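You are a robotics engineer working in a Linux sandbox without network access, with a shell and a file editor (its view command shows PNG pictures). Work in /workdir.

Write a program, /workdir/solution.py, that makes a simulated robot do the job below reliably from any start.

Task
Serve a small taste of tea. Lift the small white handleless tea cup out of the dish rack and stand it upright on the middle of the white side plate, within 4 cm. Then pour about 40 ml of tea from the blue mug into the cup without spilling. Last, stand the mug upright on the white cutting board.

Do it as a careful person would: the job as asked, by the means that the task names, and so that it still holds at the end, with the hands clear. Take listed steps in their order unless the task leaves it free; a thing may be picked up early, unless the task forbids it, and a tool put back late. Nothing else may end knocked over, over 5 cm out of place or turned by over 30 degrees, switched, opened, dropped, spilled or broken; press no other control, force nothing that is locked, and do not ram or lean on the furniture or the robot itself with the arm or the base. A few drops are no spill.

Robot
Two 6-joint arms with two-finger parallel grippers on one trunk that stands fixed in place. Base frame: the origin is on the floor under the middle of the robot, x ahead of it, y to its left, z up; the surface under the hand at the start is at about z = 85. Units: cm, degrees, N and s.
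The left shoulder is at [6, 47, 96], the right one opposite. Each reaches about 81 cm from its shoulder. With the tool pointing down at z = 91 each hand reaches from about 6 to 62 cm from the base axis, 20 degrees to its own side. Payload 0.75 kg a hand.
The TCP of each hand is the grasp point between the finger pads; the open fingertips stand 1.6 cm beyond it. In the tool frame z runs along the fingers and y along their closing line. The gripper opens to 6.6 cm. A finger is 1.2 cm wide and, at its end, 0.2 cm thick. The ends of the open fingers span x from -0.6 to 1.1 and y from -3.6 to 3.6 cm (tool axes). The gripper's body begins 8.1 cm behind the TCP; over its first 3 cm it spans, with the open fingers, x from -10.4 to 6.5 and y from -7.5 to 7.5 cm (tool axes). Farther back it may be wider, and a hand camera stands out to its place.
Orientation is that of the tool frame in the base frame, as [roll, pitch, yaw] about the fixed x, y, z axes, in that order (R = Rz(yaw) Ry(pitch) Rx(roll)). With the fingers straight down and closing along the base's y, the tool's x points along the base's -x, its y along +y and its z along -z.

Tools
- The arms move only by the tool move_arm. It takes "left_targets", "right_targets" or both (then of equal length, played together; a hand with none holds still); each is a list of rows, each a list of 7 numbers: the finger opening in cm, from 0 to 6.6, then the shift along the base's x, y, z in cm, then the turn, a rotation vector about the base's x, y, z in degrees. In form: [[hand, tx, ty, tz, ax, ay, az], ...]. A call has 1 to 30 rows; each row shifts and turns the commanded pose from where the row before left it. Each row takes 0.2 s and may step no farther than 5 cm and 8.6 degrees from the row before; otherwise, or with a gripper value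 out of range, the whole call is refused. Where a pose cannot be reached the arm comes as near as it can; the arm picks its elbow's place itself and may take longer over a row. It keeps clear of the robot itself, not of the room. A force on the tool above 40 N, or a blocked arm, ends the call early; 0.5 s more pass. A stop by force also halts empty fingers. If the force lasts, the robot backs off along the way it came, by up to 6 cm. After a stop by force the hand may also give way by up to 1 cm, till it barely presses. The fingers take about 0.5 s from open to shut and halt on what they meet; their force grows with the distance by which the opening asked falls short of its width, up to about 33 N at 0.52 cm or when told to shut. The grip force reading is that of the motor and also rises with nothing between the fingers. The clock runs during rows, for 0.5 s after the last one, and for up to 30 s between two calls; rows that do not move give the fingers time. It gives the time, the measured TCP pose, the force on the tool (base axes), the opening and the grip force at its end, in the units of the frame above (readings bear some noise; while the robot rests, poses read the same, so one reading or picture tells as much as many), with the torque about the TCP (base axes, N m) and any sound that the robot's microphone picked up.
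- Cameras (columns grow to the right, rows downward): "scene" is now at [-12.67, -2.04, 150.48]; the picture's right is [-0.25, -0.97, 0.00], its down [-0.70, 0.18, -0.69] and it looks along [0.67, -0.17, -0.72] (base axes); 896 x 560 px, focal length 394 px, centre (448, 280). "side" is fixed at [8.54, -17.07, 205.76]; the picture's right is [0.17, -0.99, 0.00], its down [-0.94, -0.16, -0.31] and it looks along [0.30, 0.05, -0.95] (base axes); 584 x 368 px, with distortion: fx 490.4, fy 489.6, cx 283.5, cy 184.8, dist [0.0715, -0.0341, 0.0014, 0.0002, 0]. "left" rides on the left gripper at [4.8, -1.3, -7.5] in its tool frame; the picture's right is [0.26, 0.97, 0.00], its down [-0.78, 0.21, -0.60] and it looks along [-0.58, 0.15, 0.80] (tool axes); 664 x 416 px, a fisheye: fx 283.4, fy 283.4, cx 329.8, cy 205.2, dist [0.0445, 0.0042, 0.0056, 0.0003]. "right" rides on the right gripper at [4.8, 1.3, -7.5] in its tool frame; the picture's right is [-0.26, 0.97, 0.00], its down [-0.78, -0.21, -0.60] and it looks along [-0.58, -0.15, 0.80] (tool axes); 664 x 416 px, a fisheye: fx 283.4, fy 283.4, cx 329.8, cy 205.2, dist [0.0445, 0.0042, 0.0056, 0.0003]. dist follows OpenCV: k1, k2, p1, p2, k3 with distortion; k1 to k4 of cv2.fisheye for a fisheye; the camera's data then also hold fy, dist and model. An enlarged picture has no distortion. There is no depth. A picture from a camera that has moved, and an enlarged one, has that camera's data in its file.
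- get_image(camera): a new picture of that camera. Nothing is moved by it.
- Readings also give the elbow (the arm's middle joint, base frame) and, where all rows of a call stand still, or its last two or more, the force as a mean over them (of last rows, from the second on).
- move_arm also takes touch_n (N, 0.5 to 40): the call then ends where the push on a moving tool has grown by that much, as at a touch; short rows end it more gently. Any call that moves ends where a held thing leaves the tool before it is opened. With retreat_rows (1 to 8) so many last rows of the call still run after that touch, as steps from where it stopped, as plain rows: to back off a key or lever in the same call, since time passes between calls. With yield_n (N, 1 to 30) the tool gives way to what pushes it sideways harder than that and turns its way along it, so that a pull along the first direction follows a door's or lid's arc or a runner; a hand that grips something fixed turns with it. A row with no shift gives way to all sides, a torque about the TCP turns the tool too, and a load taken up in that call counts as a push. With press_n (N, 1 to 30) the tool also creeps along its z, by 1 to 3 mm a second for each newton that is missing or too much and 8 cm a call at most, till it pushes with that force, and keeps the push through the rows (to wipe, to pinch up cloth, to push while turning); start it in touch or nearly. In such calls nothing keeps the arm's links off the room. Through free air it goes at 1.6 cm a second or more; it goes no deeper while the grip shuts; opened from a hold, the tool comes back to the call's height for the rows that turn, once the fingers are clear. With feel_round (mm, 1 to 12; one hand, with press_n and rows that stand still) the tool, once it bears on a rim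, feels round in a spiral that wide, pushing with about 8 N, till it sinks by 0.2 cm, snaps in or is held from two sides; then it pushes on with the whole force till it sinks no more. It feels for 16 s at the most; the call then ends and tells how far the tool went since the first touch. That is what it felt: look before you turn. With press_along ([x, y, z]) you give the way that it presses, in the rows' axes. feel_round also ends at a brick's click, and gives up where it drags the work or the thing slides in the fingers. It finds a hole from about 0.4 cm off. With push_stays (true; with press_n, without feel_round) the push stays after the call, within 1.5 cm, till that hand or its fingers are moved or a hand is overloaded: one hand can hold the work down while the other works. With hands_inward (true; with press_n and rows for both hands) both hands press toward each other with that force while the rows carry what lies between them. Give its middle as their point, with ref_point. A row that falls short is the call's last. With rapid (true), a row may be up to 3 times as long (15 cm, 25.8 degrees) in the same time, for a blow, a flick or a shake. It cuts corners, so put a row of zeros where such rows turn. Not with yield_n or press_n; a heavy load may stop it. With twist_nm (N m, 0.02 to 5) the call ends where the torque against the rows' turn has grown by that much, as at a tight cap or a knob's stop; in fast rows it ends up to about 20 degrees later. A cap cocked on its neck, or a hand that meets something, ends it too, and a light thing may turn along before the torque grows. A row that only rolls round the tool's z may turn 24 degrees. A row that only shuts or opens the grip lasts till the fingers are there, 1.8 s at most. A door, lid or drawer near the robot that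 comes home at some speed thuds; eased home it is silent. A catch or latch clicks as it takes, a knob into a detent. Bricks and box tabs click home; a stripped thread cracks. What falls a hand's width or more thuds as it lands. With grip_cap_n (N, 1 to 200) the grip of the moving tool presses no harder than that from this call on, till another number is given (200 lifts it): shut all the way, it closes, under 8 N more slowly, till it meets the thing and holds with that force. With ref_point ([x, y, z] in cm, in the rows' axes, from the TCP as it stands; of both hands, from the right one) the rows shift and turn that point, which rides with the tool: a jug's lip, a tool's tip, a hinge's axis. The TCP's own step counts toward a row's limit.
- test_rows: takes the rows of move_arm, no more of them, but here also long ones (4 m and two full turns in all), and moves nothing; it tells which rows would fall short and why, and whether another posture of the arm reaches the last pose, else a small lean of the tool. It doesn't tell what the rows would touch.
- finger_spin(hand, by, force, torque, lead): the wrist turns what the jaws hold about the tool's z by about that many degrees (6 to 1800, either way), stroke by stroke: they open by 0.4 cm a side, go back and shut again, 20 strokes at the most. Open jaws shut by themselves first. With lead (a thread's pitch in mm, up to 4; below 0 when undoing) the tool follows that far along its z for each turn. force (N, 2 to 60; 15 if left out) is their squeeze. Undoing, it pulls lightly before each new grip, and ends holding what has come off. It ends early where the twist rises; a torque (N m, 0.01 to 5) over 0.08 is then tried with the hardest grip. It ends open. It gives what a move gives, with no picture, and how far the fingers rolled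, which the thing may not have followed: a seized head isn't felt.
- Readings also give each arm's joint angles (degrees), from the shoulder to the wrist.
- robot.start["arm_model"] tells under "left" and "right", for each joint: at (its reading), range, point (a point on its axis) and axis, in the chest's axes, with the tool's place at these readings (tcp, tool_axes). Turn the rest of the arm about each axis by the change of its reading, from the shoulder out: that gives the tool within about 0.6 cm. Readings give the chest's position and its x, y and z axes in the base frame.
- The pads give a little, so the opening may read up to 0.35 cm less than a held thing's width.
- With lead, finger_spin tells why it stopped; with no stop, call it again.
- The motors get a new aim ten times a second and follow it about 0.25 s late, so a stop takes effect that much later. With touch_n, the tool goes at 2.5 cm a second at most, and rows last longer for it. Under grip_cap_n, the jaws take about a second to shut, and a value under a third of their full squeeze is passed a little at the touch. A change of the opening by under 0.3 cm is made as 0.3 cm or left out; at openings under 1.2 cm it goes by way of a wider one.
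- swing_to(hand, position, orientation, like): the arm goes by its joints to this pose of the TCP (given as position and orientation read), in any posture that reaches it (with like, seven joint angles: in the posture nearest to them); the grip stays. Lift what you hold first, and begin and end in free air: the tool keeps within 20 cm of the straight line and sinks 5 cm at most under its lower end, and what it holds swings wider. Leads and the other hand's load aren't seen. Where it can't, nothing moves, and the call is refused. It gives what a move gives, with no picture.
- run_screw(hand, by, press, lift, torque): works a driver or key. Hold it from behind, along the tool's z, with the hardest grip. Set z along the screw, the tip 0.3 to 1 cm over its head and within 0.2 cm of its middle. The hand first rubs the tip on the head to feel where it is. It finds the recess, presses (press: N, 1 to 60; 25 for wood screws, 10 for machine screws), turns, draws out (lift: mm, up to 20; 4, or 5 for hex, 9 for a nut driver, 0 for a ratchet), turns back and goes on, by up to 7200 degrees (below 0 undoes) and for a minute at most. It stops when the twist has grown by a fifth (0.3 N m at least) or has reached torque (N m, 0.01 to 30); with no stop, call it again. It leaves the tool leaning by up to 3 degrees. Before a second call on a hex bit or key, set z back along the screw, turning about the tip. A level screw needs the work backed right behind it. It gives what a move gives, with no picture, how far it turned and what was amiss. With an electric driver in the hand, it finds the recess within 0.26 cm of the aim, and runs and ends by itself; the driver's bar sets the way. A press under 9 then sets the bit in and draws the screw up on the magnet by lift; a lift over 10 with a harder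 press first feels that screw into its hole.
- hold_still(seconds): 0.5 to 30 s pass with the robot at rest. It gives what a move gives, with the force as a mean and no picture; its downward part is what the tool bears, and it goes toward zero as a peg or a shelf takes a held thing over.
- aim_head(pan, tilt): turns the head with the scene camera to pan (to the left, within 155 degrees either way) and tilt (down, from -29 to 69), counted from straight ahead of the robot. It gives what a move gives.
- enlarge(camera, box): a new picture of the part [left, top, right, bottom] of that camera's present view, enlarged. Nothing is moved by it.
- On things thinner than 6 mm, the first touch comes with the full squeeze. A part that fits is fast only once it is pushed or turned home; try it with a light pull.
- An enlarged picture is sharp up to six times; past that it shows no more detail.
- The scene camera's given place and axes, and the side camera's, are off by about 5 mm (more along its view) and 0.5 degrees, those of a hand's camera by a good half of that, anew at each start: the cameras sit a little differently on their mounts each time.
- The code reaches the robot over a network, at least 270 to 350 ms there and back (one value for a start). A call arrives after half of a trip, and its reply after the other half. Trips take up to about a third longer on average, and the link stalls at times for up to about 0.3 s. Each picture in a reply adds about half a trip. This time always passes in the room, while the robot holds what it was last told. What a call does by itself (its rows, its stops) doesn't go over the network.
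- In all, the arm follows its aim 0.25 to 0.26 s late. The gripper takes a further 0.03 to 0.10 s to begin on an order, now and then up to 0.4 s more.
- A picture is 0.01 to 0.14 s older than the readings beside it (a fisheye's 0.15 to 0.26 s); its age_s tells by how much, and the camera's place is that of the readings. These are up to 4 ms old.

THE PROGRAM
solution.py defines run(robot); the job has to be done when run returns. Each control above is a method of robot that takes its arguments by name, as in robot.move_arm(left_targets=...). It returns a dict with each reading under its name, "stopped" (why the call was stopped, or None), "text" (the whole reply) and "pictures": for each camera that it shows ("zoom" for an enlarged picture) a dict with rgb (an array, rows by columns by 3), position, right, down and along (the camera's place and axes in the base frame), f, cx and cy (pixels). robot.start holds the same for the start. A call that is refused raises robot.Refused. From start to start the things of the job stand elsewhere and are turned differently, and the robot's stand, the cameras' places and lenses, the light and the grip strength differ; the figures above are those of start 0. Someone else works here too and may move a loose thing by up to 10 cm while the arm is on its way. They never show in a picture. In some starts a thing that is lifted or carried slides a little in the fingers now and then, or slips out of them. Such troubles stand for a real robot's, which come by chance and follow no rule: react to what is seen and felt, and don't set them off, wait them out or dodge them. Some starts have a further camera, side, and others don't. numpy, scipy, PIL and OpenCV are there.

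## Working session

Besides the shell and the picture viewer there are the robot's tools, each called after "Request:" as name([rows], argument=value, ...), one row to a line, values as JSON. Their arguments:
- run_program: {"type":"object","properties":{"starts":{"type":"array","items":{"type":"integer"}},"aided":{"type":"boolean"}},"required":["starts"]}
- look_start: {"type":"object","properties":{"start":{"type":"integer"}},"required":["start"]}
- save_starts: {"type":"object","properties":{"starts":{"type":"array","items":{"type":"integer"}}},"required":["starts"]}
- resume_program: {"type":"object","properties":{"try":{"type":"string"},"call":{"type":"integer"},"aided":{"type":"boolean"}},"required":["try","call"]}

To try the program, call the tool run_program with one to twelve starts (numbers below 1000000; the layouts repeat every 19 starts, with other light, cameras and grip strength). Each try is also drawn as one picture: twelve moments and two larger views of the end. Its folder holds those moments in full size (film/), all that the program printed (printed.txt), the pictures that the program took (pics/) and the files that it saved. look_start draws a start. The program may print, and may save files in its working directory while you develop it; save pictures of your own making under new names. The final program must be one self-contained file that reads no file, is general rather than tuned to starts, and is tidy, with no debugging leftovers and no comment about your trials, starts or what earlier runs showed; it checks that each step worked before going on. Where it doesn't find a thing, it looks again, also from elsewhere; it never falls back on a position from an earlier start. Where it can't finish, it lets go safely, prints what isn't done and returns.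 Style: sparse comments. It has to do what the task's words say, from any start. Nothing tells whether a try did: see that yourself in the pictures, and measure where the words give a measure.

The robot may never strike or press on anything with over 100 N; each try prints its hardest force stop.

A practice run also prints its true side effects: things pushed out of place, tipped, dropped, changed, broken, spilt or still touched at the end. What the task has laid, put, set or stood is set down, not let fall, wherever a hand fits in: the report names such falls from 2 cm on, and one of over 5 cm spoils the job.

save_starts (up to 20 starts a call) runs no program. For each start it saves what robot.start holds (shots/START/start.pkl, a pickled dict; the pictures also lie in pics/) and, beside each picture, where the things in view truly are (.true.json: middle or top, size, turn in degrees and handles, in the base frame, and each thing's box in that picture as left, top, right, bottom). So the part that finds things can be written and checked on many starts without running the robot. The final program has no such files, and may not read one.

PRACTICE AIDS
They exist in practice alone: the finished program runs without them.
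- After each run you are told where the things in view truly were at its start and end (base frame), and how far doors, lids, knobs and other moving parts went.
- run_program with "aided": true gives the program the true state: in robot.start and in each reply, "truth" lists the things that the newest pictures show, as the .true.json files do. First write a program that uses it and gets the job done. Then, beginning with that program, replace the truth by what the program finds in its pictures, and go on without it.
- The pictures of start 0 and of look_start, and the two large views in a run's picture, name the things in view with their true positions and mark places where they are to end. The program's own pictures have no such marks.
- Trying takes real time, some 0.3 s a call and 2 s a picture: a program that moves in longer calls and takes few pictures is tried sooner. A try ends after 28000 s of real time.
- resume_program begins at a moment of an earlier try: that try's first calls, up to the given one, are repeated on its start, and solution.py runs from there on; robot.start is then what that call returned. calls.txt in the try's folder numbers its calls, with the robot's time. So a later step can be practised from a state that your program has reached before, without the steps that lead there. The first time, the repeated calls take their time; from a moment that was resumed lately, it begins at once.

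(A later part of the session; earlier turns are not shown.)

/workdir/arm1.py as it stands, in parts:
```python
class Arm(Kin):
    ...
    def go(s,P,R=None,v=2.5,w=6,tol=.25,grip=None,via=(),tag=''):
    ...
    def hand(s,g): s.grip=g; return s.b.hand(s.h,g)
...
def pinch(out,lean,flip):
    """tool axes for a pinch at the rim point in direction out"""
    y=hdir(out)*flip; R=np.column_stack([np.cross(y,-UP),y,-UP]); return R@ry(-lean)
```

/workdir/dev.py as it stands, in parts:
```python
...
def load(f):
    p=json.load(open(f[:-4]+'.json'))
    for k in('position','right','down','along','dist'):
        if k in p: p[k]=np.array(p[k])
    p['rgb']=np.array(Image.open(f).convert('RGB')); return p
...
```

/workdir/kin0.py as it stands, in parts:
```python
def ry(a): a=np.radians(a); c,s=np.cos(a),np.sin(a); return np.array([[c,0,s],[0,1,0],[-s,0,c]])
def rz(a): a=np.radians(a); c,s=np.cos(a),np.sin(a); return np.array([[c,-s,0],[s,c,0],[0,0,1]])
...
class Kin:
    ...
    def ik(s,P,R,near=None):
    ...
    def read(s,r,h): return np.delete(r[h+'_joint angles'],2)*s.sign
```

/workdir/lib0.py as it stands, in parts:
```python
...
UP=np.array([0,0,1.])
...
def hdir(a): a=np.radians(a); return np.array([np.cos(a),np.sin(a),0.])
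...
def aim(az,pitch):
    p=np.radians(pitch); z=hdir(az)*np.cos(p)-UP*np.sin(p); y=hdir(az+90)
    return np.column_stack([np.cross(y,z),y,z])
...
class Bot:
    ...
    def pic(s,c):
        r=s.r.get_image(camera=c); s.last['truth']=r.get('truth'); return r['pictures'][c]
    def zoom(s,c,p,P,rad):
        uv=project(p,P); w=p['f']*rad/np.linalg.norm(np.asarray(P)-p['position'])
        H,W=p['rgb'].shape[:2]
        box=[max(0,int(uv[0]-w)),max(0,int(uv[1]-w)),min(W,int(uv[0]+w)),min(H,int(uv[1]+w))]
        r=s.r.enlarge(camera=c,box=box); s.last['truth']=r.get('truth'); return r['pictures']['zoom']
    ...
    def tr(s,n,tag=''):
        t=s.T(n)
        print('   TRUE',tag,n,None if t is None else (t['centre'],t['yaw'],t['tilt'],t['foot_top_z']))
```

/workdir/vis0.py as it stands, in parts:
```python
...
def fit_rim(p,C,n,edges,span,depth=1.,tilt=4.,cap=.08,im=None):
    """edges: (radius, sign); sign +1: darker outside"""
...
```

```bash
cd /workdir; cat vis0.py arm1.py e5.py dev.py mont.py tab.py
```

```text
from scipy.optimize import least_squares
def basis(n):
    a=unit(np.cross(n,[0.13,0.99,0.05]) if abs(n[1])<.9 else np.cross(n,[0,0,1.])); return a,np.cross(n,a)
def ring(C,n,r,N=72):
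    a,b=basis(n); t=np.arange(N)*2*np.pi/N
    return C+r*(np.cos(t)[:,None]*a+np.sin(t)[:,None]*b)
def sample(im,uv):
    sh=uv.shape[:-1]; q=uv.reshape(-1,2).astype(np.float32); n=len(q); pad=(-n)%1024
    q=np.concatenate([q,np.zeros((pad,2),np.float32)]).reshape(-1,1024,2)
    o=cv2.remap(im,q,None,cv2.INTER_LINEAR,borderMode=cv2.BORDER_REPLICATE)
    return o.reshape((-1,)+im.shape[2:])[:n].reshape(sh+im.shape[2:])
def outline(p,C,n,r,N=72):
    uv=project(p,ring(C,n,r,N)); t=np.roll(uv,-1,0)-np.roll(uv,1,0)
    nn=np.c_[t[:,1],-t[:,0]]; nn/=np.linalg.norm(nn,axis=1,keepdims=True)+1e-9
    if np.sum(nn*(uv-uv.mean(0)))<0: nn=-nn
    return uv,nn
def whiteness(p):
    w=p['rgb'].astype(np.float32).min(2)
    return np.log(w+25)
def slopes(im,sig):
    g=cv2.GaussianBlur(im,(0,0),sig)
    return np.dstack([cv2.Sobel(g,cv2.CV_32F,1,0),cv2.Sobel(g,cv2.CV_32F,0,1)])*(sig*2.5/8)
def edge_score(G,uv,nn,cap):
    g=sample(G,uv); a=-(g*nn).sum(-1); c=np.abs(g[...,0]*nn[...,1]-g[...,1]*nn[...,0])
    return np.clip((a-1.5*c)/cap,0,1)
def fit_rim(p,C,n,edges,span,depth=1.,tilt=4.,cap=.08,im=None):
    """edges: (radius, sign); sign +1: darker outside"""
    im=whiteness(p) if im is None else im
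    C0=np.array(C,float); n0=unit(n); v=C0-p['position']; D=np.linalg.norm(v); v/=D
    px=np.linalg.norm(project(p,C0+.1*basis(v)[0])-project(p,C0))*10
    G=slopes(im,max(1.,.09*px)); a,b=basis(v)
    st=.12; g=np.arange(-span,span+1e-6,st); best=[]
    J=np.array([project(p,C0+a*.1)-project(p,C0),project(p,C0+b*.1)-project(p,C0)])*10
    S=np.stack(np.meshgrid(g,g),-1).reshape(-1,2); S=S[np.hypot(*S.T)<=span]
    for dz in np.arange(-int(depth/D/.03),int(depth/D/.03)+1)*.03*D:
        sc=0
        for r,sg in edges:
            uv,nn=outline(p,C0+v*dz,n0,r,48)
            sc=sc+edge_score(G,uv[None]+(S@J)[:,None],sg*nn[None],cap).mean(1)
        i=np.argmax(sc); best.append((sc[i],C0+v*dz+(S[i,0]*a+S[i,1]*b)*(1+dz/D)))
    C=max(best,key=lambda t:t[0])[1]
    e1,e2=basis(n0); x=np.r_[C,0,0]
    def pose(x): return x[:3],unit(n0+np.radians(x[3])*e1+np.radians(x[4])*e2)
    G=slopes(im,max(1.,.035*px))
    for reach in (.3,.2,.12,.08):
        s=np.linspace(-1,1,25)*max(2.,reach*px); obs=[]
        for r,sg in edges:
            uv,nn=outline(p,*pose(x),r,120)
            g=sample(G,uv[:,None]+s[None,:,None]*nn[:,None]); al=-sg*(g*nn[:,None]).sum(-1)
            cr=np.abs(g[...,0]*nn[:,None,1]-g[...,1]*nn[:,None,0])
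            pk=(al[:,1:-1]>=al[:,2:])&(al[:,1:-1]>=al[:,:-2])&(al[:,1:-1]>1.5*cr[:,1:-1])
            q=np.where(pk,np.minimum(al[:,1:-1],2*cap),0)*np.exp(-.7*(s[1:-1]/s[-1])**2)
            k=q.argmax(1)+1; i=np.arange(len(k)); l,m,h=al[i,k-1],al[i,k],al[i,k+1]
            off=s[k]+(s[1]-s[0])*np.clip(.5*(l-h)/np.minimum(l-2*m+h,-1e-9),-.5,.5)
            ins=(uv>2).all(1)&(uv<np.array(im.shape[::-1])-3).all(1)
            w=np.clip(q.max(1)/cap,0,1)*(q.max(1)>.25*cap)*ins
            obs.append((r,uv+off[:,None]*nn,nn,w))
        tol=max(.7,.2*reach*px)
        def res(x):
            c,m=pose(x)
            e=np.concatenate([((project(p,ring(c,m,r,120))-t)*nn).sum(1) for r,t,nn,w in obs])/tol
            w=np.concatenate([o[3] for o in obs])
            return np.r_[np.sqrt(w*np.log1p(e*e))*np.sign(e),2*x[3:]/max(tilt,.01),2*((c-C0)@v)/max(depth,.01)]
        x=least_squares(res,x,method='lm',max_nfev=60).x
    C,n=pose(x)
    e=np.concatenate([((project(p,ring(C,n,r,120))-t)*nn).sum(1) for r,t,nn,w in obs]); w=np.concatenate([o[3] for o in obs])
    return C,n,float(np.mean((w>0)*(np.abs(e)<max(1.,.04*px))))
CUP_E=[(3.1,1),(2.82,-1)]
MUG_E=[(3.75,1)]
class Arm(Kin):
    def __init__(s,b,h):
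        Kin.__init__(s,b.r.start,h); s.b=b; s.h=h; s.edge=np.zeros(6); s.gain=np.ones(6); s.grip=6.6
    @property
    def q(s): return s.read(s.b.last,s.h)
    @property
    def pose(s): return s.b.pose(s.h)
    def slack(s,q):
        g=np.hypot(*(s.L[0]*ry(q[1]+s.bend)[:,2]+s.L[1]*ry(q[1]+q[2])[:,2])[:2])/60
        return s.gain*[.12,.25+1.05*g,.35,.15,.15,.15],np.array([0,1.2*g,1.2*g,0,0,0])
    def drive(s,qs,**k):
        q0=s.q; edge=s.edge.copy(); anchor=q0.copy(); rows=[]
        def order(q): h,sag=s.slack(q); return s.fk(q+h*edge-sag)
        P0,R0=order(q0)
        for q in qs:
            m=np.abs(q-anchor)>.13; edge[m]=np.sign(q-anchor)[m]; anchor[m]=q[m]
            P,R=order(q); d=P-P0; a=logr(R@R0.T); n=int(max(np.linalg.norm(d)/4.9,np.linalg.norm(a)/8.5))+1
            rows+=[[s.grip,*(d/n),*(a/n)]]*n; P0,R0=P,R
        r=s.b.rows(s.h,rows+[[s.grip,0,0,0,0,0,0]],**k)
        flip=(edge*s.edge<0)&(np.abs(qs[-1]-q0).max()<12)
        short=(qs[-1]-s.q)*edge
        for j in(1,2):
            if flip[j]: s.gain[j]=np.clip(s.gain[j]+.6*(short[j]-.1)/(2*s.slack(q0)[0][j]/s.gain[j]),.6,1.7)
        s.edge=edge
        return r
    def path(s,poses,v,w):
        P0,R0=s.pose; q=s.q; qs=[]
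        for P,R in poses:
            a=logr(R@R0.T); n=max(1,int(np.ceil(max(np.linalg.norm(P-P0)/v,np.linalg.norm(a)/w))))
            for t in np.arange(1,n+1)/n:
                q=s.ik(P0+(P-P0)*t,rotv(a*t)@R0,q); assert q is not None,'reach'; qs.append(q)
            P0,R0=P,R
        return qs
    def go(s,P,R=None,v=2.5,w=6,tol=.25,grip=None,via=(),tag=''):
        if grip is not None: s.grip=grip
        R=s.pose[1] if R is None else R; P=np.array(P,float); es=[]
        for i in range(5):
            r=s.drive(s.path(list(via)+[(P,R)],v,w)); via=()
            e=s.pose[0]-P; es.append(e)
            if r['stopped'] or np.linalg.norm(e)<tol: break
        print(f"{tag} t={r['time']} {s.h} at",s.pose[0],'err',*es,logr(s.pose[1]@R.T).round(1),'gain',s.gain[1:3],'q',s.q.round().astype(int),'open',r[s.h+'_opening'])
        return r
    def hand(s,g): s.grip=g; return s.b.hand(s.h,g)
    def lower(s,most=4,step=.35):
        P,R=s.pose; lag=0
        for i in range(int(most/step)):
            P0=s.pose[0]; r=s.drive([s.ik(np.r_[P[:2],P0[2]-step],R,s.q)])
            d=P0[2]-s.pose[0][2]; print('   down',round(d,2),s.pose[0],r[s.h+'_wrist_force'])
            lag=max(0,lag+step-d-.08)
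            if lag>.5: return True
def pinch(out,lean,flip):
    """tool axes for a pinch at the rim point in direction out"""
    y=hdir(out)*flip; R=np.column_stack([np.cross(y,-UP),y,-UP]); return R@ry(-lean)
CUP='small tea cup'
def take(b,A,m,out,flip,via=()):
    R=pinch(out,0,flip)
    A.go(m+UP*7,R,via=via,grip=6.6,tol=.5)
    q=b.pic(A.h); zq=b.zoom(A.h,q,m,6)
    m,n,ql=fit_rim(zq,m,UP,[(3.8,1)],2.5,2,5); print('FIT',m,n*57.3,ql)
    G=m+hdir(out)*3.65-UP*2.2
    A.go(G+UP*4.5,R,grip=3); A.go(G,R,v=.8); b.tr('mug'); A.hand(0); b.pic(A.h); b.tr('mug')
    A.go(G+UP*2.5,R,v=.5); b.pic(A.h); b.tr('mug')
    return G,R
def run(robot):
    b=Bot(robot); A=Arm(b,'right'); B=Arm(b,'left')
    p=b.pic('scene')
    m=np.array([32.2,-12.5,94.5])-1.9*hdir(132)
    G,R=take(b,A,m,222,-1,[(np.array([33,-8,106]),aim(60,70))])
    m=np.array([30.5,-6,94.5])
    A.go(m+hdir(290)*3.65+UP*.3,pinch(290,0,-1),v=1.5); A.lower(); A.hand(3); b.pic('right'); b.tr('mug')
    A.go(A.pose[0]+UP*8,tol=2); A.go([30,-35,112],aim(20,85),tol=2)
    G,R=take(b,B,m,115,-1,[(np.array([30,15,110]),aim(-10,90))])
    c=np.array([35.6,8.9,92.6]); azp=105
    def pose(th,back,up):
        M=rz(azp)@ry(th); lip=c-hdir(azp)*back+UP*up
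        return lip+M@np.array([-7.45,0,-2.2]),M@pinch(180,0,-1)
    B.go(G+UP*5,R,v=1,tol=2)
    m=np.array([33,-2,99.5])
    B.go(*pose(20,5,6),v=1.5,w=5,via=[(np.array([30,-1,97.5]),pinch(200,0,-1)),(np.array([33,-3.5,97.5]),pinch(250,10,-1))]); b.pic('left'); b.tr('mug')
    B.go(*pose(40,2,5),v=1,w=3); b.pic('left'); b.tr('mug')
    for th in range(50,84,3):
        B.go(*pose(th,.7,1.3+2.4/np.tan(np.radians(th))),v=.5,w=1,tag=str(th),tol=.4)
        b.zoom('scene',p,c+UP*1,7); b.tr('mug')
        q=b.pic('left')
        if th in(59,71,80): b.zoom('left',q,c,4)
    B.go(*pose(40,2,5),v=1,w=3); b.zoom('scene',p,c,7); q=b.pic('left'); b.zoom('left',q,c,4)
import json, numpy as np, cv2
from PIL import Image
def load(f):
    p=json.load(open(f[:-4]+'.json'))
    for k in('position','right','down','along','dist'):
        if k in p: p[k]=np.array(p[k])
    p['rgb']=np.array(Image.open(f).convert('RGB')); return p
def draw(im,uv,col=(255,0,0),r=1):
    for u in np.asarray(uv).reshape(-1,2):
        if np.all(np.abs(u)<1e4): cv2.circle(im,(int(round(u[0]*16)),int(round(u[1]*16))),int(r*16),col,-1,cv2.LINE_AA,4)
import sys
from PIL import Image, ImageDraw
# mont.py out cols width files...
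out,cols,w=sys.argv[1],int(sys.argv[2]),int(sys.argv[3]); fs=sys.argv[4:]
ims=[Image.open(f).convert('RGB') for f in fs]
ims=[i.resize((w,int(i.height*w/i.width)),Image.LANCZOS) for i in ims]
rows=[ims[i:i+cols] for i in range(0,len(ims),cols)]
W=Image.new('RGB',(w*cols,sum(max(i.height for i in r) for r in rows)))
y=0;k=0
for r in rows:
    for j,i in enumerate(r):
        W.paste(i,(j*w,y)); ImageDraw.Draw(W).text((j*w+3,y+3),'/'.join(fs[k].split('/')[-3:]).replace('/pics',''),fill=(255,255,0)); k+=1
    y+=max(i.height for i in r)
W.save(out)
import pickle,json,numpy as np
from PIL import Image
for i in range(20):
    s=pickle.load(open(f'shots/{i}/start.pkl','rb'))
    T={}
    for c in s['pictures']:
        for t in json.load(open(f'shots/{i}/pics/000_{c}.true.json'))['things']:
            T.setdefault(t['name']+(str(t['centre'][2]>110) if 'bowl' in t['name'] else ''),t)
    print('==',i,list(s['pictures']),'R',s['right_position'],'L',s['left_position'],'head',s['head pan, tilt'],s['pictures']['scene']['position'],s['pictures']['scene']['f'],s['chest position'])
    for n,t in T.items():
        print('   ',n,t.get('centre',t.get('top')),t['size'],t['yaw'],t.get('tilt'),t.get('handles',''))
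ims=[Image.open(f'shots/{i}/pics/000_scene.png') for i in range(20)]
for k in range(0,20,4):
    W=Image.new('RGB',(896*2,560*2))
    for j in range(4): W.paste(ims[k+j],((j%2)*896,(j//2)*560))
    W.save(f'pics/m{k}.png')
```

```bash
cd /workdir; python3 tab.py | grep -v -i "bowl\|purple" | cut -c1-220 | head -150; nproc; cat runs/009_start0/printed.txt | tail -40 | cut -c1-250
```

```text
== 0 ['scene', 'right', 'left', 'side'] R [27.79, -21.99, 117.54] L [30.04, 46.98, 117.27] head [-14.3, 46.2] [-12.67  -2.04 150.48] 393.6 [-0.0, -0.01, 96.01]
    small tea cup [58.0, -7.8, 93.2] [6.2, 6.2, 7.0] -90.0 0 
    side plate [35.0, 9.1, 85.6] [11.7, 11.7] 176.0 None 
    mug [32.2, -12.5, 89.7] [11.6, 7.8, 9.5] 132.0 0 [[28.6, -8.5, 90.5]]
    board [38.1, -39.7, 86.1] [27.6, 17.1] -94.0 None 
    plastic board [38.1, -39.7, 85.5] [30.0, 19.0, 1.1] -94.0 0 
    dish rack [63.0, -4.3, 106.0] [43.6, 22.4, 42.0] -90.0 0 
== 1 ['scene', 'right', 'left', 'side'] R [29.5, -19.66, 117.52] L [30.08, 46.95, 117.18] head [-1.2, 48.6] [-12.64  -0.16 150.14] 355.9 [0.02, 0.0, 96.0]
    small tea cup [58.0, -2.8, 93.2] [6.2, 6.2, 7.0] -90.0 0 
    side plate [37.9, 15.4, 85.6] [11.7, 11.7] 179.0 None 
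    mug [38.6, -3.5, 89.7] [11.6, 7.8, 9.5] 166.0 0 [[33.3, -2.2, 90.5]]
    board [37.0, -31.0, 86.1] [27.6, 17.1] -90.0 None 
    plastic board [37.0, -31.0, 85.5] [30.0, 19.0, 1.1] -90.0 0 
    dish rack [63.0, 0.7, 106.0] [43.6, 22.4, 42.0] -90.0 0 
== 2 ['scene', 'right', 'left', 'side'] R [29.21, -20.07, 117.56] L [30.06, 46.95, 117.08] head [-32.2, 46.8] [-13.74  -4.39 150.4 ] 343.1 [0.0, 0.02, 96.01]
    small tea cup [58.0, -7.8, 93.2] [6.2, 6.2, 7.0] -90.0 0 
    side plate [37.8, 11.8, 85.6] [11.7, 11.7] 86.0 None 
    mug [40.0, -22.4, 89.7] [11.6, 7.8, 9.5] 88.0 0 [[40.2, -17.1, 90.5]]
    board [40.5, -45.6, 86.1] [27.6, 17.1] 4.0 None 
    dish rack [63.0, -4.2, 106.0] [43.6, 22.4, 42.0] -90.0 0 
    plastic board [40.5, -45.6, 85.5] [30.0, 19.0, 1.1] 4.0 0 
== 3 ['scene', 'right', 'left', 'side'] R [30.14, -18.63, 117.48] L [30.04, 47.0, 117.2] head [-21.6, 50.0] [-13.32  -2.91 149.95] 365.3 [0.0, 0.0, 96.01]
    small tea cup [58.0, -7.8, 93.2] [6.2, 6.2, 7.0] -90.0 0 
    side plate [36.0, 11.3, 85.6] [11.7, 11.7] 24.0 None 
    mug [44.3, -10.0, 89.7] [11.6, 7.8, 9.5] 76.0 0 [[45.6, -4.8, 90.5]]
    board [41.6, -43.6, 86.1] [27.6, 17.1] -82.0 None 
    dish rack [63.0, -4.3, 106.0] [43.6, 22.4, 42.0] -90.0 0 
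    plastic board [41.6, -43.6, 85.5] [30.0, 19.0, 1.1] -82.0 0 
== 4 ['scene', 'right', 'left', 'side'] R [30.2, -18.61, 117.45] L [30.03, 47.0, 117.21] head [-3.7, 49.5] [-12.74  -0.51 150.02] 423.6 [-0.0, -0.0, 95.99]
    small tea cup [58.0, -2.8, 93.2] [6.2, 6.2, 7.0] -90.0 0 
    side plate [35.9, 23.6, 85.6] [11.7, 11.7] 72.0 None 
    mug [33.6, -1.6, 89.7] [11.6, 7.8, 9.5] -42.0 0 [[37.6, -5.2, 90.5]]
    board [40.5, -36.7, 86.1] [27.6, 17.1] -3.0 None 
    plastic board [40.5, -36.7, 85.5] [30.0, 19.0, 1.1] -3.0 0 
    dish rack [63.0, 0.8, 106.0] [43.6, 22.4, 42.0] -90.0 0 
== 5 ['scene', 'right', 'left', 'side'] R [29.59, -19.51, 117.48] L [30.05, 46.98, 117.23] head [-9.8, 43.9] [-12.35  -1.44 150.82] 399.4 [0.0, 0.0, 95.99]
    small tea cup [58.0, -2.8, 93.2] [6.2, 6.2, 7.0] -90.0 0 
    side plate [34.7, 20.8, 85.6] [11.7, 11.7] 79.0 None 
    mug [36.2, -3.8, 89.7] [11.6, 7.8, 9.5] -47.0 0 [[39.8, -7.8, 90.5]]
    board [38.0, -40.1, 86.1] [27.6, 17.1] -108.0 None 
    plastic board [38.0, -40.1, 85.5] [30.0, 19.0, 1.1] -108.0 0 
    dish rack [63.0, 0.8, 106.0] [43.6, 22.4, 42.0] -90.0 0 
== 6 ['scene', 'right', 'left', 'side'] R [25.66, -13.57, 117.46] L [30.09, 46.95, 117.14] head [-6.0, 49.4] [-12.75  -0.84 150.02] 428.6 [0.01, 0.02, 96.0]
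    small tea cup [58.0, -2.8, 93.2] [6.2, 6.2, 7.0] -90.0 0 
    side plate [35.9, 15.2, 85.6] [11.7, 11.7] 16.0 None 
    mug [41.8, -7.1, 89.7] [11.6, 7.8, 9.5] -91.0 0 [[41.7, -12.5, 90.5]]
    board [41.0, -42.2, 86.1] [27.6, 17.1] 105.0 None 
    dish rack [63.0, 0.7, 106.0] [43.6, 22.4, 42.0] -90.0 0 
== 7 ['scene', 'right', 'left', 'side'] R [25.71, -13.36, 117.5] L [30.07, 47.0, 117.18] head [-12.7, 48.3] [-12.81  -1.77 150.18] 423.9 [-0.02, -0.0, 96.01]
    small tea cup [58.0, -2.8, 93.2] [6.2, 6.2, 7.0] -90.0 0 
    side plate [37.8, 17.5, 85.6] [11.7, 11.7] -84.0 None 
    mug [42.9, -14.4, 89.7] [11.6, 7.8, 9.5] 36.0 0 [[47.3, -11.3, 90.5]]
    board [40.8, -34.4, 86.1] [27.6, 17.1] -174.0 None 
    dish rack [63.0, 0.8, 106.0] [43.6, 22.4, 42.0] -90.0 0 
    plastic board [40.8, -34.4, 85.5] [30.0, 19.0, 1.1] -174.0 0 
== 8 ['scene', 'right', 'left', 'side'] R [25.38, -14.05, 117.52] L [27.24, 10.22, 117.39] head [0.9, 52.0] [-1.2970e+01  1.2000e-01  1.4967e+02] 400.0 [0.0, -0.0, 96.0]
    small tea cup [58.0, -2.8, 93.2] [6.2, 6.2, 7.0] -90.0 0 
    side plate [34.7, 23.2, 85.6] [11.7, 11.7] 101.0 None 
    mug [38.7, -3.8, 89.7] [11.6, 7.8, 9.5] -122.0 0 [[35.8, -8.4, 90.5]]
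    board [47.4, -39.8, 86.1] [27.6, 17.1] 88.0 None 
    dish rack [63.0, 0.8, 106.0] [43.6, 22.4, 42.0] -90.0 0 
== 9 ['scene', 'right', 'left', 'side'] R [27.98, -21.74, 117.55] L [30.04, 46.99, 117.11] head [-20.7, 40.9] [-12.55  -3.08 151.27] 429.2 [0.01, 0.01, 96.0]
    small tea cup [58.0, -2.8, 93.2] [6.2, 6.2, 7.0] -90.0 0 
    side plate [38.8, 16.0, 85.6] [11.7, 11.7] 11.0 None 
    mug [40.8, -16.1, 89.7] [11.6, 7.8, 9.5] -166.0 0 [[35.6, -17.4, 90.5]]
    board [39.5, -40.9, 86.1] [27.6, 17.1] 33.0 None 
    plastic board [39.5, -40.9, 85.5] [30.0, 19.0, 1.1] 33.0 0 
    dish rack [63.0, 0.8, 106.0] [43.6, 22.4, 42.0] -90.0 0 
== 10 ['scene', 'right', 'left', 'side'] R [28.8, -20.59, 117.53] L [30.1, 47.05, 117.18] head [-10.8, 36.7] [-11.86  -1.69 151.92] 361.5 [-0.01, 0.0, 96.0]
    small tea cup [58.0, -2.8, 93.2] [6.2, 6.2, 7.0] -90.0 0 
    side plate [36.8, 13.7, 85.6] [11.7, 11.7] -179.0 None 
    mug [45.3, -9.8, 89.7] [11.6, 7.8, 9.5] 76.0 0 [[46.6, -4.6, 90.5]]
    board [41.8, -41.4, 86.1] [27.6, 17.1] -114.0 None 
    plastic board [41.8, -41.4, 85.5] [30.0, 19.0, 1.1] -114.0 0 
    dish rack [63.0, 0.7, 106.0] [43.6, 22.4, 42.0] -90.0 0 
== 11 ['scene', 'right', 'left', 'side'] R [26.86, -11.03, 117.42] L [27.3, 10.05, 117.43] head [-2.9, 43.1] [-12.18  -0.43 150.93] 449.3 [0.02, -0.01, 96.01]
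    small tea cup [58.0, -2.8, 93.2] [6.2, 6.2, 7.0] -90.0 0 
    side plate [37.2, 24.9, 85.6] [11.7, 11.7] 154.0 None 
    mug [34.2, 2.6, 89.7] [11.6, 7.8, 9.5] 149.0 0 [[29.6, 5.4, 90.5]]
    board [34.7, -33.7, 86.1] [27.6, 17.1] 86.0 None 
    dish rack [63.0, 0.8, 106.0] [43.6, 22.4, 42.0] -90.0 0 
    plastic board [34.7, -33.7, 85.5] [30.0, 19.0, 1.1] 86.0 0 
== 12 ['scene', 'right', 'left', 'side'] R [29.98, -18.9, 117.53] L [30.04, 47.02, 117.09] head [-25.9, 46.7] [-13.29  -3.59 150.41] 419.4 [-0.01, 0.0, 95.98]
    small tea cup [58.0, -2.8, 93.2] [6.2, 6.2, 7.0] -90.0 0 
    side plate [40.4, 10.7, 85.6] [11.7, 11.7] -89.0 None 
    mug [36.5, -7.6, 89.7] [11.6, 7.8, 9.5] 73.0 0 [[38.1, -2.5, 90.5]]
    board [36.0, -38.7, 86.1] [27.6, 17.1] 101.0 None 
    plastic board [36.0, -38.7, 85.5] [30.0, 19.0, 1.1] 101.0 0 
    dish rack [63.0, 0.7, 106.0] [43.6, 22.4, 42.0] -90.0 0 
== 13 ['scene', 'right', 'left', 'side'] R [25.55, -13.79, 117.45] L [30.04, 46.95, 117.06] head [-21.7, 42.6] [-12.73  -3.18 151.01] 406.5 [0.01, -0.01, 96.03]
    small tea cup [58.0, -2.8, 93.2] [6.2, 6.2, 7.0] -90.0 0 
    side plate [38.9, 18.8, 85.6] [11.7, 11.7] -81.0 None 
    mug [36.0, -6.5, 89.7] [11.6, 7.8, 9.5] 142.0 0 [[31.8, -3.2, 90.5]]
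    board [38.4, -33.8, 86.1] [27.6, 17.1] 175.0 None 
    plastic board [38.4, -33.8, 85.5] [30.0, 19.0, 1.1] 175.0 0 
    dish rack [63.0, 0.7, 106.0] [43.6, 22.4, 42.0] -90.0 0 
== 14 ['scene', 'right', 'left', 'side'] R [27.34, -22.51, 120.26] L [30.05, 46.98, 115.83] head [-10.9, 48.6] [-12.78  -1.52 150.14] 396.0 [0.0, 0.01, 96.01]
    small tea cup [58.0, -7.8, 93.2] [6.2, 6.2, 7.0] -90.0 0 
    side plate [37.2, 18.1, 85.6] [11.7, 11.7] -109.0 None 
    mug [31.5, -18.2, 89.7] [11.6, 7.8, 9.5] 151.0 0 [[26.9, -15.6, 90.5]]
    board [40.7, -46.9, 86.1] [27.6, 17.1] -40.0 None 
    dish rack [63.0, -4.2, 106.0] [43.6, 22.4, 42.0] -90.0 0 
    plastic board [40.7, -46.9, 85.5] [30.0, 19.0, 1.1] -40.0 0 
== 15 ['scene', 'right', 'left', 'side'] R [25.39, -14.06, 117.52] L [27.02, 10.52, 117.43] head [-10.7, 44.4] [-12.41  -1.57 150.75] 426.8 [-0.0, -0.0, 96.01]
    small tea cup [58.0, 2.2, 93.2] [6.2, 6.2, 7.0] -90.0 0 
    side plate [36.7, 22.1, 85.6] [11.7, 11.7] 9.0 None 
    mug [39.5, -6.3, 89.7] [11.6, 7.8, 9.5] 179.0 0 [[34.2, -6.2, 90.5]]
    board [39.8, -36.2, 86.1] [27.6, 17.1] 37.0 None 
    dish rack [63.0, 5.8, 106.0] [43.6, 22.4, 42.0] -90.0 0 
    plastic board [39.8, -36.2, 85.5] [30.0, 19.0, 1.1] 37.0 0 
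== 16 ['scene', 'right', 'left', 'side'] R [29.39, -19.8, 117.51] L [30.03, 47.02, 117.19] head [-28.6, 49.6] [-13.71  -3.81 150.  ] 390.6 [0.02, 0.0, 96.0]
    small tea cup [58.0, -2.8, 93.2] [6.2, 6.2, 7.0] -90.0 0 
    side plate [36.2, 11.1, 85.6] [11.7, 11.7] -3.0 None 
    mug [33.0, -6.9, 89.7] [11.6, 7.8, 9.5] 178.0 0 [[27.7, -6.7, 90.5]]
    board [37.4, -34.0, 86.1] [27.6, 17.1] -4.0 None 
    plastic board [37.4, -34.0, 85.5] [30.0, 19.0, 1.1] -4.0 0 
    dish rack [63.0, 0.7, 106.0] [43.6, 22.4, 42.0] -90.0 0 
== 17 ['scene', 'right', 'left', 'side'] R [30.05, -18.8, 117.49] L [30.03, 46.96, 117.14] head [-4.7, 40.5] [-11.99  -0.71 151.33] 380.2 [0.01, 0.0, 96.0]
    small tea cup [58.0, -2.8, 93.2] [6.2, 6.2, 7.0] -90.0 0 
    side plate [39.0, 25.2, 85.6] [11.7, 11.7] 172.0 None 
    mug [39.5, -11.8, 89.7] [11.6, 7.8, 9.5] 60.0 0 [[42.1, -7.2, 90.5]]
    board [40.1, -36.5, 86.1] [27.6, 17.1] -18.0 None 
    plastic board [40.1, -36.5, 85.5] [30.0, 19.0, 1.1] -18.0 0 
    dish rack [63.0, 0.8, 106.0] [43.6, 22.4, 42.0] -90.0 0 
== 18 ['scene', 'right', 'left', 'side'] R [25.5, -13.77, 117.44] L [30.03, 47.0, 116.83] head [-11.7, 47.9] [-12.73  -1.65 150.24] 422.9 [0.01, 0.0, 96.01]
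    small tea cup [58.0, -2.8, 93.2] [6.2, 6.2, 7.0] -90.0 0 
    side plate [38.0, 14.0, 85.6] [11.7, 11.7] -168.0 None 
    mug [41.7, -6.7, 89.7] [11.6, 7.8, 9.5] 56.0 0 [[44.7, -2.3, 90.5]]
    board [43.5, -39.4, 86.1] [27.6, 17.1] 76.0 None 
    dish rack [63.0, 0.7, 106.0] [43.6, 22.4, 42.0] -90.0 0 
== 19 ['scene', 'right', 'left', 'side'] R [31.38, -27.74, 117.53] L [30.04, 47.0, 117.25] head [-21.2, 49.4] [-13.25  -2.88 150.03] 387.8 [-0.01, -0.01, 96.0]
    small tea cup [58.0, -7.8, 93.2] [6.2, 6.2, 7.0] -90.0 0 
    side plate [35.0, 9.1, 85.6] [11.7, 11.7] 176.0 None 
    mug [32.2, -12.5, 89.7] [11.6, 7.8, 9.5] 132.0 0 [[28.6, -8.5, 90.5]]
    board [38.1, -39.7, 86.1] [27.6, 17.1] -94.0 None 
    plastic board [38.1, -39.7, 85.5] [30.0, 19.0, 1.1] -94.0 0 
    dish rack [63.0, -4.3, 106.0] [43.6, 22.4, 42.0] -90.0 0 
2
 t=62.1 right at [ 33.52 -13.95 101.53] err [0.16 0.12 1.84] [-0.09 -0.15 -0.49] [ 0.05 -0.04  0.03] [-0.1  0.2  0. ] gain [1.   0.71] q [50 14 80  0 86 98] open 6.6
FIT [ 33.66 -13.42  95.15] [ 1.96  2.34 57.22] 0.9416666666666667
 t=66.4 right at [ 30.9  -15.83  97.22] err [0.01 0.11 0.54] [-0.04  0.03 -0.23] [-0.1  0.1 -0.3] gain [0.91 0.71] q [ 51  10  95   0  76 100] open 3.0
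 t=68.6 right at [ 30.91 -15.85  93.07] err [-0.03  0.01  0.12] [-0.1  0.1  0.3] gain [0.91 0.71] q [ 51  12 100   0  68  99] open 3.0
   TRUE  mug ([32.2, -12.5, 89.7], 132.0, 0, [85.0, 94.5])
grip 0.49 33.0 [-5.7, -8.2, 1.5] [ 30.98 -15.94  93.  ]
   TRUE  mug ([32.3, -12.4, 89.8], 134.0, 0, [85.0, 94.5])
 t=74.5 right at [ 30.88 -15.88  95.49] err [-0.03 -0.12 -0.65] [-0.06 -0.02  0.04] [-0.1 -0.1 -0. ] gain [1.15 0.75] q [51 10 97  0 73 99] open 0.45
   TRUE  mug ([31.9, -12.3, 92.2], 137.0, 2, [87.3, 97.1])
 t=78.6 right at [31.73 -9.37 94.58] err [-0.02  0.06 -0.22] [-0.   0.6 -0.4] gain [1.15 0.75] q [55 22 82  0 77 36] open 0.45
   down 0.37 [31.79 -9.26 94.21] [-2.3, -2.5, 0.2]
   down 0.18 [31.67 -9.21 94.03] [12.9, 16.0, -2.8]
   down 0.5 [31.73 -9.49 93.53] [2.3, 4.6, 2.5]
   down 0.58 [31.69 -9.57 92.95] [-9.6, -13.8, -5.7]
   down 0.02 [31.88 -9.31 92.93] [3.6, 4.9, 7.7]
   down 0.0 [31.88 -9.3  92.93] [7.3, 8.8, 11.8]
grip 2.96 0.1 [3.8, 5.6, 4.9] [31.85 -9.31 92.71]
   TRUE  mug ([28.7, -6.8, 89.7], -156.0, 0, [85.0, 94.5])
 t=90.3 right at [ 31.78  -9.25 101.41] err [-0.07  0.06  0.7 ] [ 0.6 -0.4  0.1] gain [1.12 1.1 ] q [55 19 73  1 87 36] open 2.96
 t=93.8 right at [ 29.93 -34.95 112.02] err [-0.07  0.05  0.02] [-0.1 -0.   0.1] gain [1.12 1.1 ] q [ 27 -19  99  -1  96   7] open 2.96
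Traceback (most recent call last):
  File "solution.py", line 226, in run
    G,R=take(b,B,m,115,-1,[(np.array([30,15,110]),aim(-10,90))])
        ~~~~^^^^^^^^^^^^^^^^^^^^^^^^^^^^^^^^^^^^^^^^^^^^^^^^^^^^
  File "solution.py", line 211, in take
    A.go(m+UP*7,R,via=via,grip=6.6,tol=.5)
    ~~~~^^^^^^^^^^^^^^^^^^^^^^^^^^^^^^^^^^
  File "solution.py", line 192, in go
    r=s.drive(s.path(list(via)+[(P,R)],v,w)); via=()
              ~~~~~~^^^^^^^^^^^^^^^^^^^^^^^
  File "solution.py", line 185, in path
    q=s.ik(P0+(P-P0)*t,rotv(a*t)@R0,q); assert q is not None,'reach'; qs.append(q)
                                               ^^^^^^^^^^^^^
AssertionError: reach
```

View /workdir/pics/m0.png

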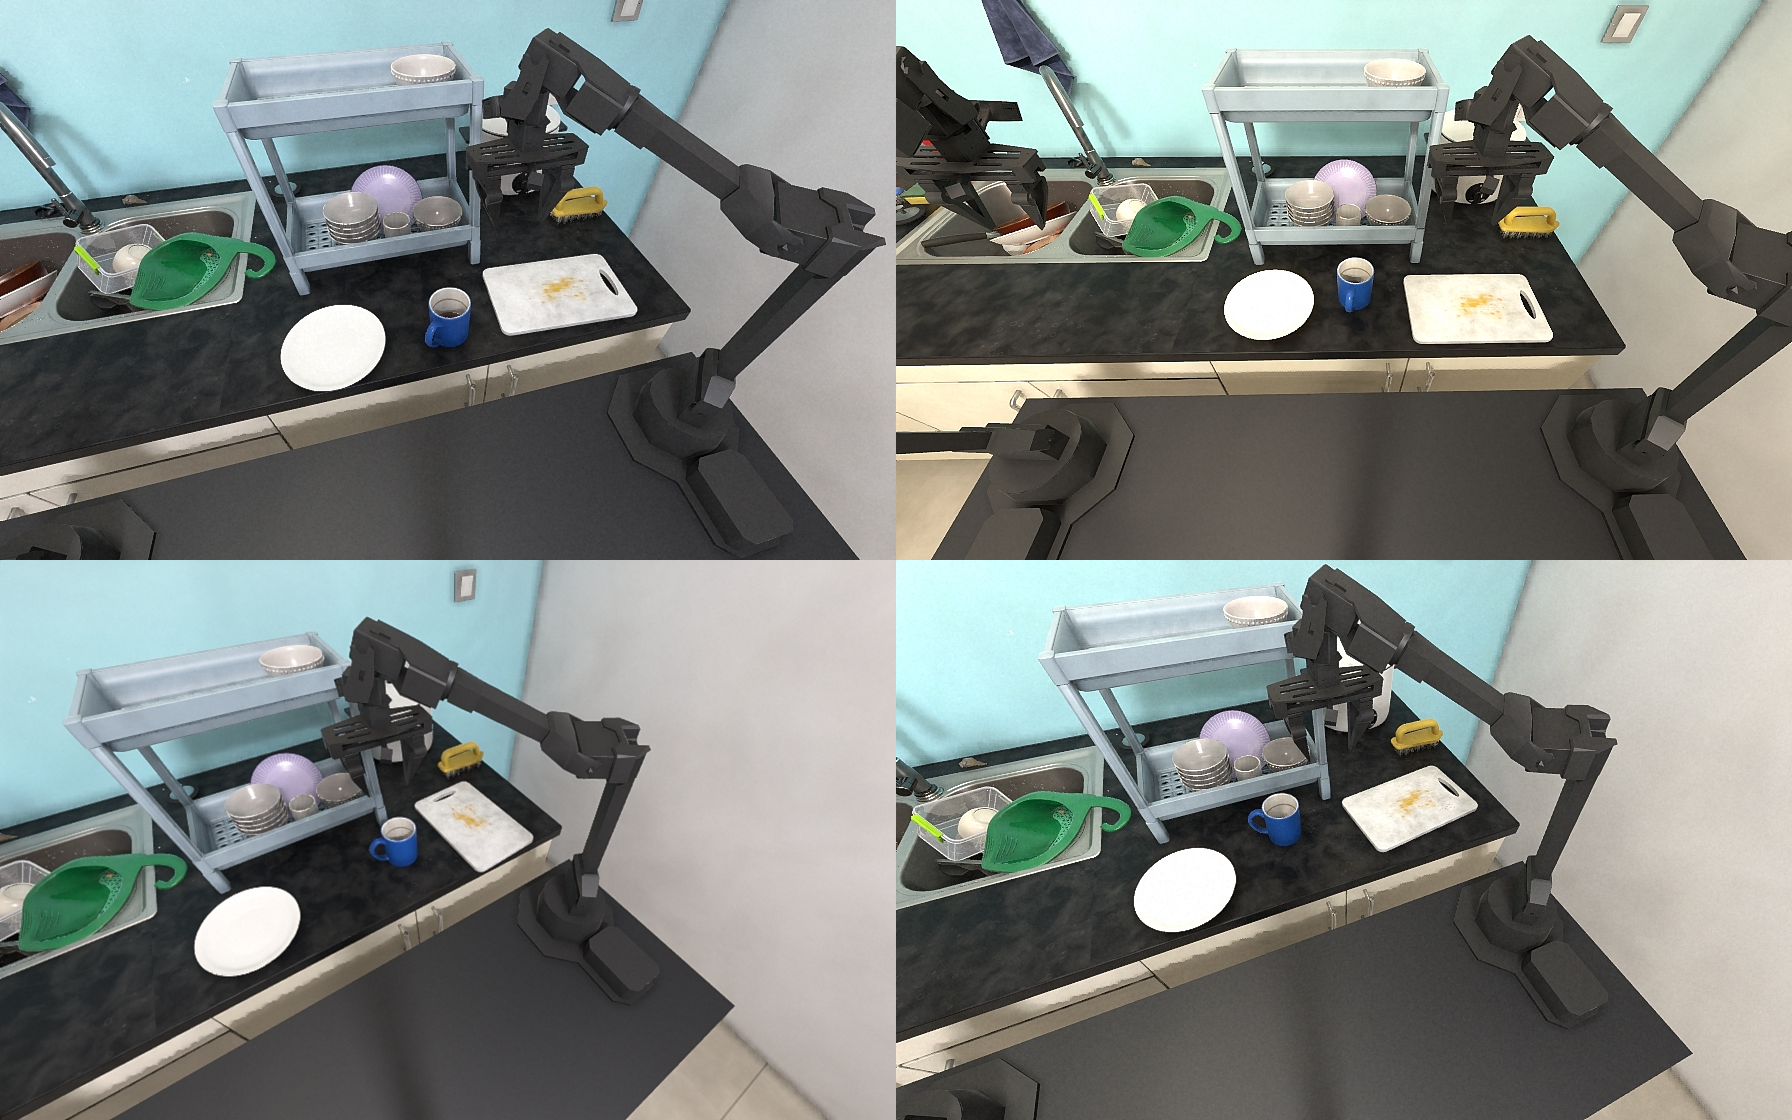

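```bash
cd /workdir; tail -8 runs/009_start0/calls.txt | cut -c1-200; cat > t.py <<'EOF'
exec(open('lib0.py').read()+open('kin0.py').read()+open('arm1.py').read())
st=pickle.load(open('shots/0/start.pkl','rb'))
K=Kin(st,'left')
def pose(c,azp,th,back,up,lean=0):
    M=rz(azp)@ry(th); lip=c-hdir(azp)*back+UP*up
    return lip+M@np.array([-7.45,0,-2.2]),M@pinch(180,lean,-1)
for c in ([35.6,8.9,92.6],[40.4,10.7,92.6],[39,25,92.6]):
  c=np.array(c)
  for azp in(90,105,120,135):
    print(c,azp)
    q=None
    for th,back,up in((0,9,4),(20,5,6),(40,2,5),(60,.7,2.7),(80,.7,1.7)):
        P,R=pose(c,azp,th,back,up); q=K.ik(P,R,q); print('   ',th,P,round(np.linalg.norm(P-K.L[2]*R[:,2]-K.S),1),None if q is None else q.round())
EOF
python3 t.py
```

```text
51 82.4 s move_arm
52 83.7 s move_arm
53 84.9 s move_arm
54 86.2 s move_arm
55 87.9 s move_arm
56 88.2 s get_image
57 90.3 s move_arm
58 93.8 s move_arm
[35.6  8.9 92.6] 90
    0 [35.6  -7.55 94.4 ] 64.7 None
    20 [35.6  -3.85 99.08] 57.4 [-56.  38.  49. -11.  77. -55.]
    40 [ 35.6   -0.22 100.7 ] 49.6 [-49.  20.  81. -33.  51. -34.]
    60 [ 35.6    2.57 100.65] 42.7 [-43.  14. 102. -73.  42.   6.]
    80 [ 35.6    4.74 101.25] 38.2 [ -37.   15.  113. -107.   55.   40.]
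[35.6  8.9 92.6] 105
    0 [39.86 -6.99 94.4 ] 66.3 None
    20 [38.9  -3.42 99.08] 58.0 [-55.  40.  45.  -7.  76. -69.]
    40 [ 37.96   0.09 100.7 ] 49.1 [-50.  19.  83. -23.  43. -53.]
    60 [ 37.24   2.79 100.65] 41.1 [-46.  11. 106. -77.  26.   1.]
    80 [ 36.68   4.88 101.25] 35.6 [ -42.   11.  119. -127.   42.   52.]
[35.6  8.9 92.6] 120
    0 [43.83 -5.35 94.4 ] 67.1 None
    20 [41.98 -2.14 99.08] 58.4 [-53.  41.  42.  -2.  76. -83.]
    40 [ 40.16   1.   100.7 ] 48.8 [-51.  19.  84.  -9.  38. -76.]
    60 [ 38.77   3.42 100.65] 40.2 [-50.  10. 108. -73.   9. -12.]
    80 [ 37.68   5.3  101.25] 34.1 [ -48.    9.  123. -159.   33.   74.]
[35.6  8.9 92.6] 135
    0 [47.23 -2.73 94.4 ] 67.2 None
    20 [44.62 -0.12 99.08] 58.4 [-51.  41.  42.   2.  76. -97.]
    40 [ 42.05   2.45 100.7 ] 48.8 [ -53.   19.   84.    8.   38. -102.]
    60 [ 40.08   4.42 100.65] 40.1 [ -54.   10.  108.   72.    8. -167.]
    80 [ 38.54   5.96 101.25] 34.0 [ -56.    9.  123.  161.   33. -256.]
[40.4 10.7 92.6] 90
    0 [40.4  -5.75 94.4 ] 65.6 None
    20 [40.4  -2.05 99.08] 58.7 [-51.  43.  40. -13.  82. -51.]
    40 [ 40.4    1.58 100.7 ] 51.4 [-43.  24.  75. -34.  56. -30.]
    60 [ 40.4    4.37 100.65] 45.2 [-36.  19.  95. -70.  48.   6.]
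    80 [ 40.4    6.54 101.25] 41.1 [ -31.   20.  106. -100.   59.   36.]
[40.4 10.7 92.6] 105
    0 [44.66 -5.19 94.4 ] 67.5 None
    20 [43.7  -1.62 99.08] 59.4 [-49.  46.  34.  -9.  82. -65.]
    40 [ 42.76   1.89 100.7 ] 50.9 [-44.  23.  77. -27.  47. -47.]
    60 [ 42.04   4.59 100.65] 43.2 [-39.  15. 100. -73.  32.   0.]
    80 [ 41.48   6.68 101.25] 38.1 [ -35.   15.  113. -118.   46.   45.]
[40.4 10.7 92.6] 120
    0 [48.62 -3.55 94.4 ] 68.6 None
    20 [46.78 -0.34 99.08] 59.9 [-48.  49.  28.  -4.  83. -78.]
    40 [ 44.96   2.8  100.7 ] 50.5 [-45.  22.  78. -14.  41. -68.]
    60 [ 43.57   5.22 100.65] 42.0 [-43.  13. 103. -72.  16. -10.]
    80 [ 42.48   7.1  101.25] 36.2 [ -41.   12.  118. -145.   35.   64.]
[40.4 10.7 92.6] 135
    0 [52.03 -0.93 94.4 ] 68.9 None
    20 [49.42  1.68 99.08] 60.0 [-46.  50.  27.   0.  84. -91.]
    40 [ 46.85   4.25 100.7 ] 50.4 [-47.  22.  79.   2.  39. -93.]
    60 [ 44.88   6.22 100.65] 41.7 [ -47.   12.  104.   26.    4. -117.]
    80 [ 43.34   7.76 101.25] 35.6 [-47.  11. 119.  -4. -31. -87.]
[39.  25.  92.6] 90
    0 [39.    8.55 94.4 ] 53.9 [-49.  32.  66.   0.  82. -49.]
    20 [39.   12.25 99.08] 48.4 [-40.  15.  85. -16.  67. -35.]
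    40 [ 39.    15.88 100.7 ] 42.7 [-29.   6. 102. -42.  58. -11.]
    60 [ 39.    18.67 100.65] 37.7 [-18.   5. 114. -70.  61.  19.]
    80 [ 39.    20.84 101.25] 34.7 [-11.  10. 121. -90.  75.  40.]
[39.  25.  92.6] 105
    0 [43.26  9.11 94.4 ] 56.2 [-45.  38.  55.   0.  87. -60.]
    20 [42.3  12.68 99.08] 49.4 [-39.  17.  82. -13.  65. -50.]
    40 [ 41.36  16.19 100.7 ] 42.0 [-30.   5. 103. -38.  48. -25.]
    60 [ 40.64  18.89 100.65] 35.4 [-21.   1. 120. -76.  46.  15.]
    80 [ 40.08  20.98 101.25] 31.1 [ -14.    4.  130. -103.   63.   44.]
[39.  25.  92.6] 120
    0 [47.23 10.75 94.4 ] 57.9 [-41.  43.  46.   0.  91. -71.]
    20 [45.38 13.96 99.08] 50.1 [-37.  19.  80.  -9.  63. -64.]
    40 [ 43.56  17.1  100.7 ] 41.5 [-31.   4. 105. -30.  39. -43.]
    60 [ 42.17  19.52 100.65] 33.6 [-24.  -3. 124. -83.  30.  12.]
    80 [ 41.08  21.4  101.25] 28.0 [ -19.   -1.  136. -122.   50.   53.]
[39.  25.  92.6] 135
    0 [50.63 13.37 94.4 ] 58.8 [-37.  47.  39.   0.  94. -82.]
    20 [48.02 15.98 99.08] 50.4 [-35.  20.  78.  -4.  62. -79.]
    40 [ 45.45  18.55 100.7 ] 41.2 [-33.   3. 106. -15.  33. -68.]
    60 [ 43.48  20.52 100.65] 32.5 [-29.  -5. 126. -93.  13.  11.]
    80 [ 41.94  22.06 101.25] 26.1 [ -27.   -4.  140. -151.   39.   70.]
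```

```bash
cd /workdir; cat > e6.py <<'EOF'
def run(robot):
    b=Bot(robot); B=Arm(b,'left')
    p=b.pic('scene')
    m=np.array([30.4,-6,94.5]); out=115
    R=pinch(out,0,-1); G=m+hdir(out)*3.65-UP*2.2
    B.go(G+UP*6,R,via=[(np.array([30,15,110]),aim(-90,90))],grip=6.6,tol=.5)
    q=b.pic('left'); zq=b.zoom('left',q,m,6)
    m,n,ql=fit_rim(zq,m,UP,[(3.8,1)],2.5,2,5); print('FIT',m,n*57.3,ql)
    G=m+hdir(out)*3.65-UP*2.2
    B.go(G+UP*4.5,R,grip=3); B.go(G,R,v=.8); b.tr('mug'); B.hand(0); b.pic('left'); b.tr('mug')
    B.go(G+UP*4.5,R,v=.5,tol=.5); q=b.pic('left'); b.tr('mug'); b.zoom('left',q,m+UP*4.5,5.5)
    c=np.array([35.6,8.9,92.6]); azp=105
    def pose(th,back,up):
        M=rz(azp)@ry(th); lip=c-hdir(azp)*back+UP*up
        return lip+M@np.array([-7.45,0,-2.2]),M@pinch(180,0,-1)
    def held(m,out,th=0):
        M=rz(out+180)@ry(th); return np.array(m)+M@np.array([-3.65,0,-2.2]),M@pinch(180,0,-1)
    B.go(*pose(25,4,6),v=1.5,w=5,via=[held([29,-3,99.5],160),held([28,-1,100],200,5),held([30,-1,101],250,15)],tol=.5); b.pic('left'); b.tr('mug')
    B.go(*pose(40,2,5),v=1,w=3); q=b.pic('left'); b.tr('mug'); b.zoom('left',q,c+UP*3,7)
    for th in range(50,84,3):
        B.go(*pose(th,.7,1.3+2.4/np.tan(np.radians(th))),v=.5,w=1,tag=str(th),tol=.4)
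        b.zoom('scene',p,c+UP*1,7); b.tr('mug')
        b.zoom('left',q:=b.pic('left'),c+UP,6)
    B.go(*pose(40,2,5),v=1,w=3); b.zoom('scene',p,c,7); q=b.pic('left'); b.zoom('left',q,c,4)
EOF
cat lib0.py kin0.py vis0.py arm1.py e6.py > solution.py
```

```text
(no output)
```

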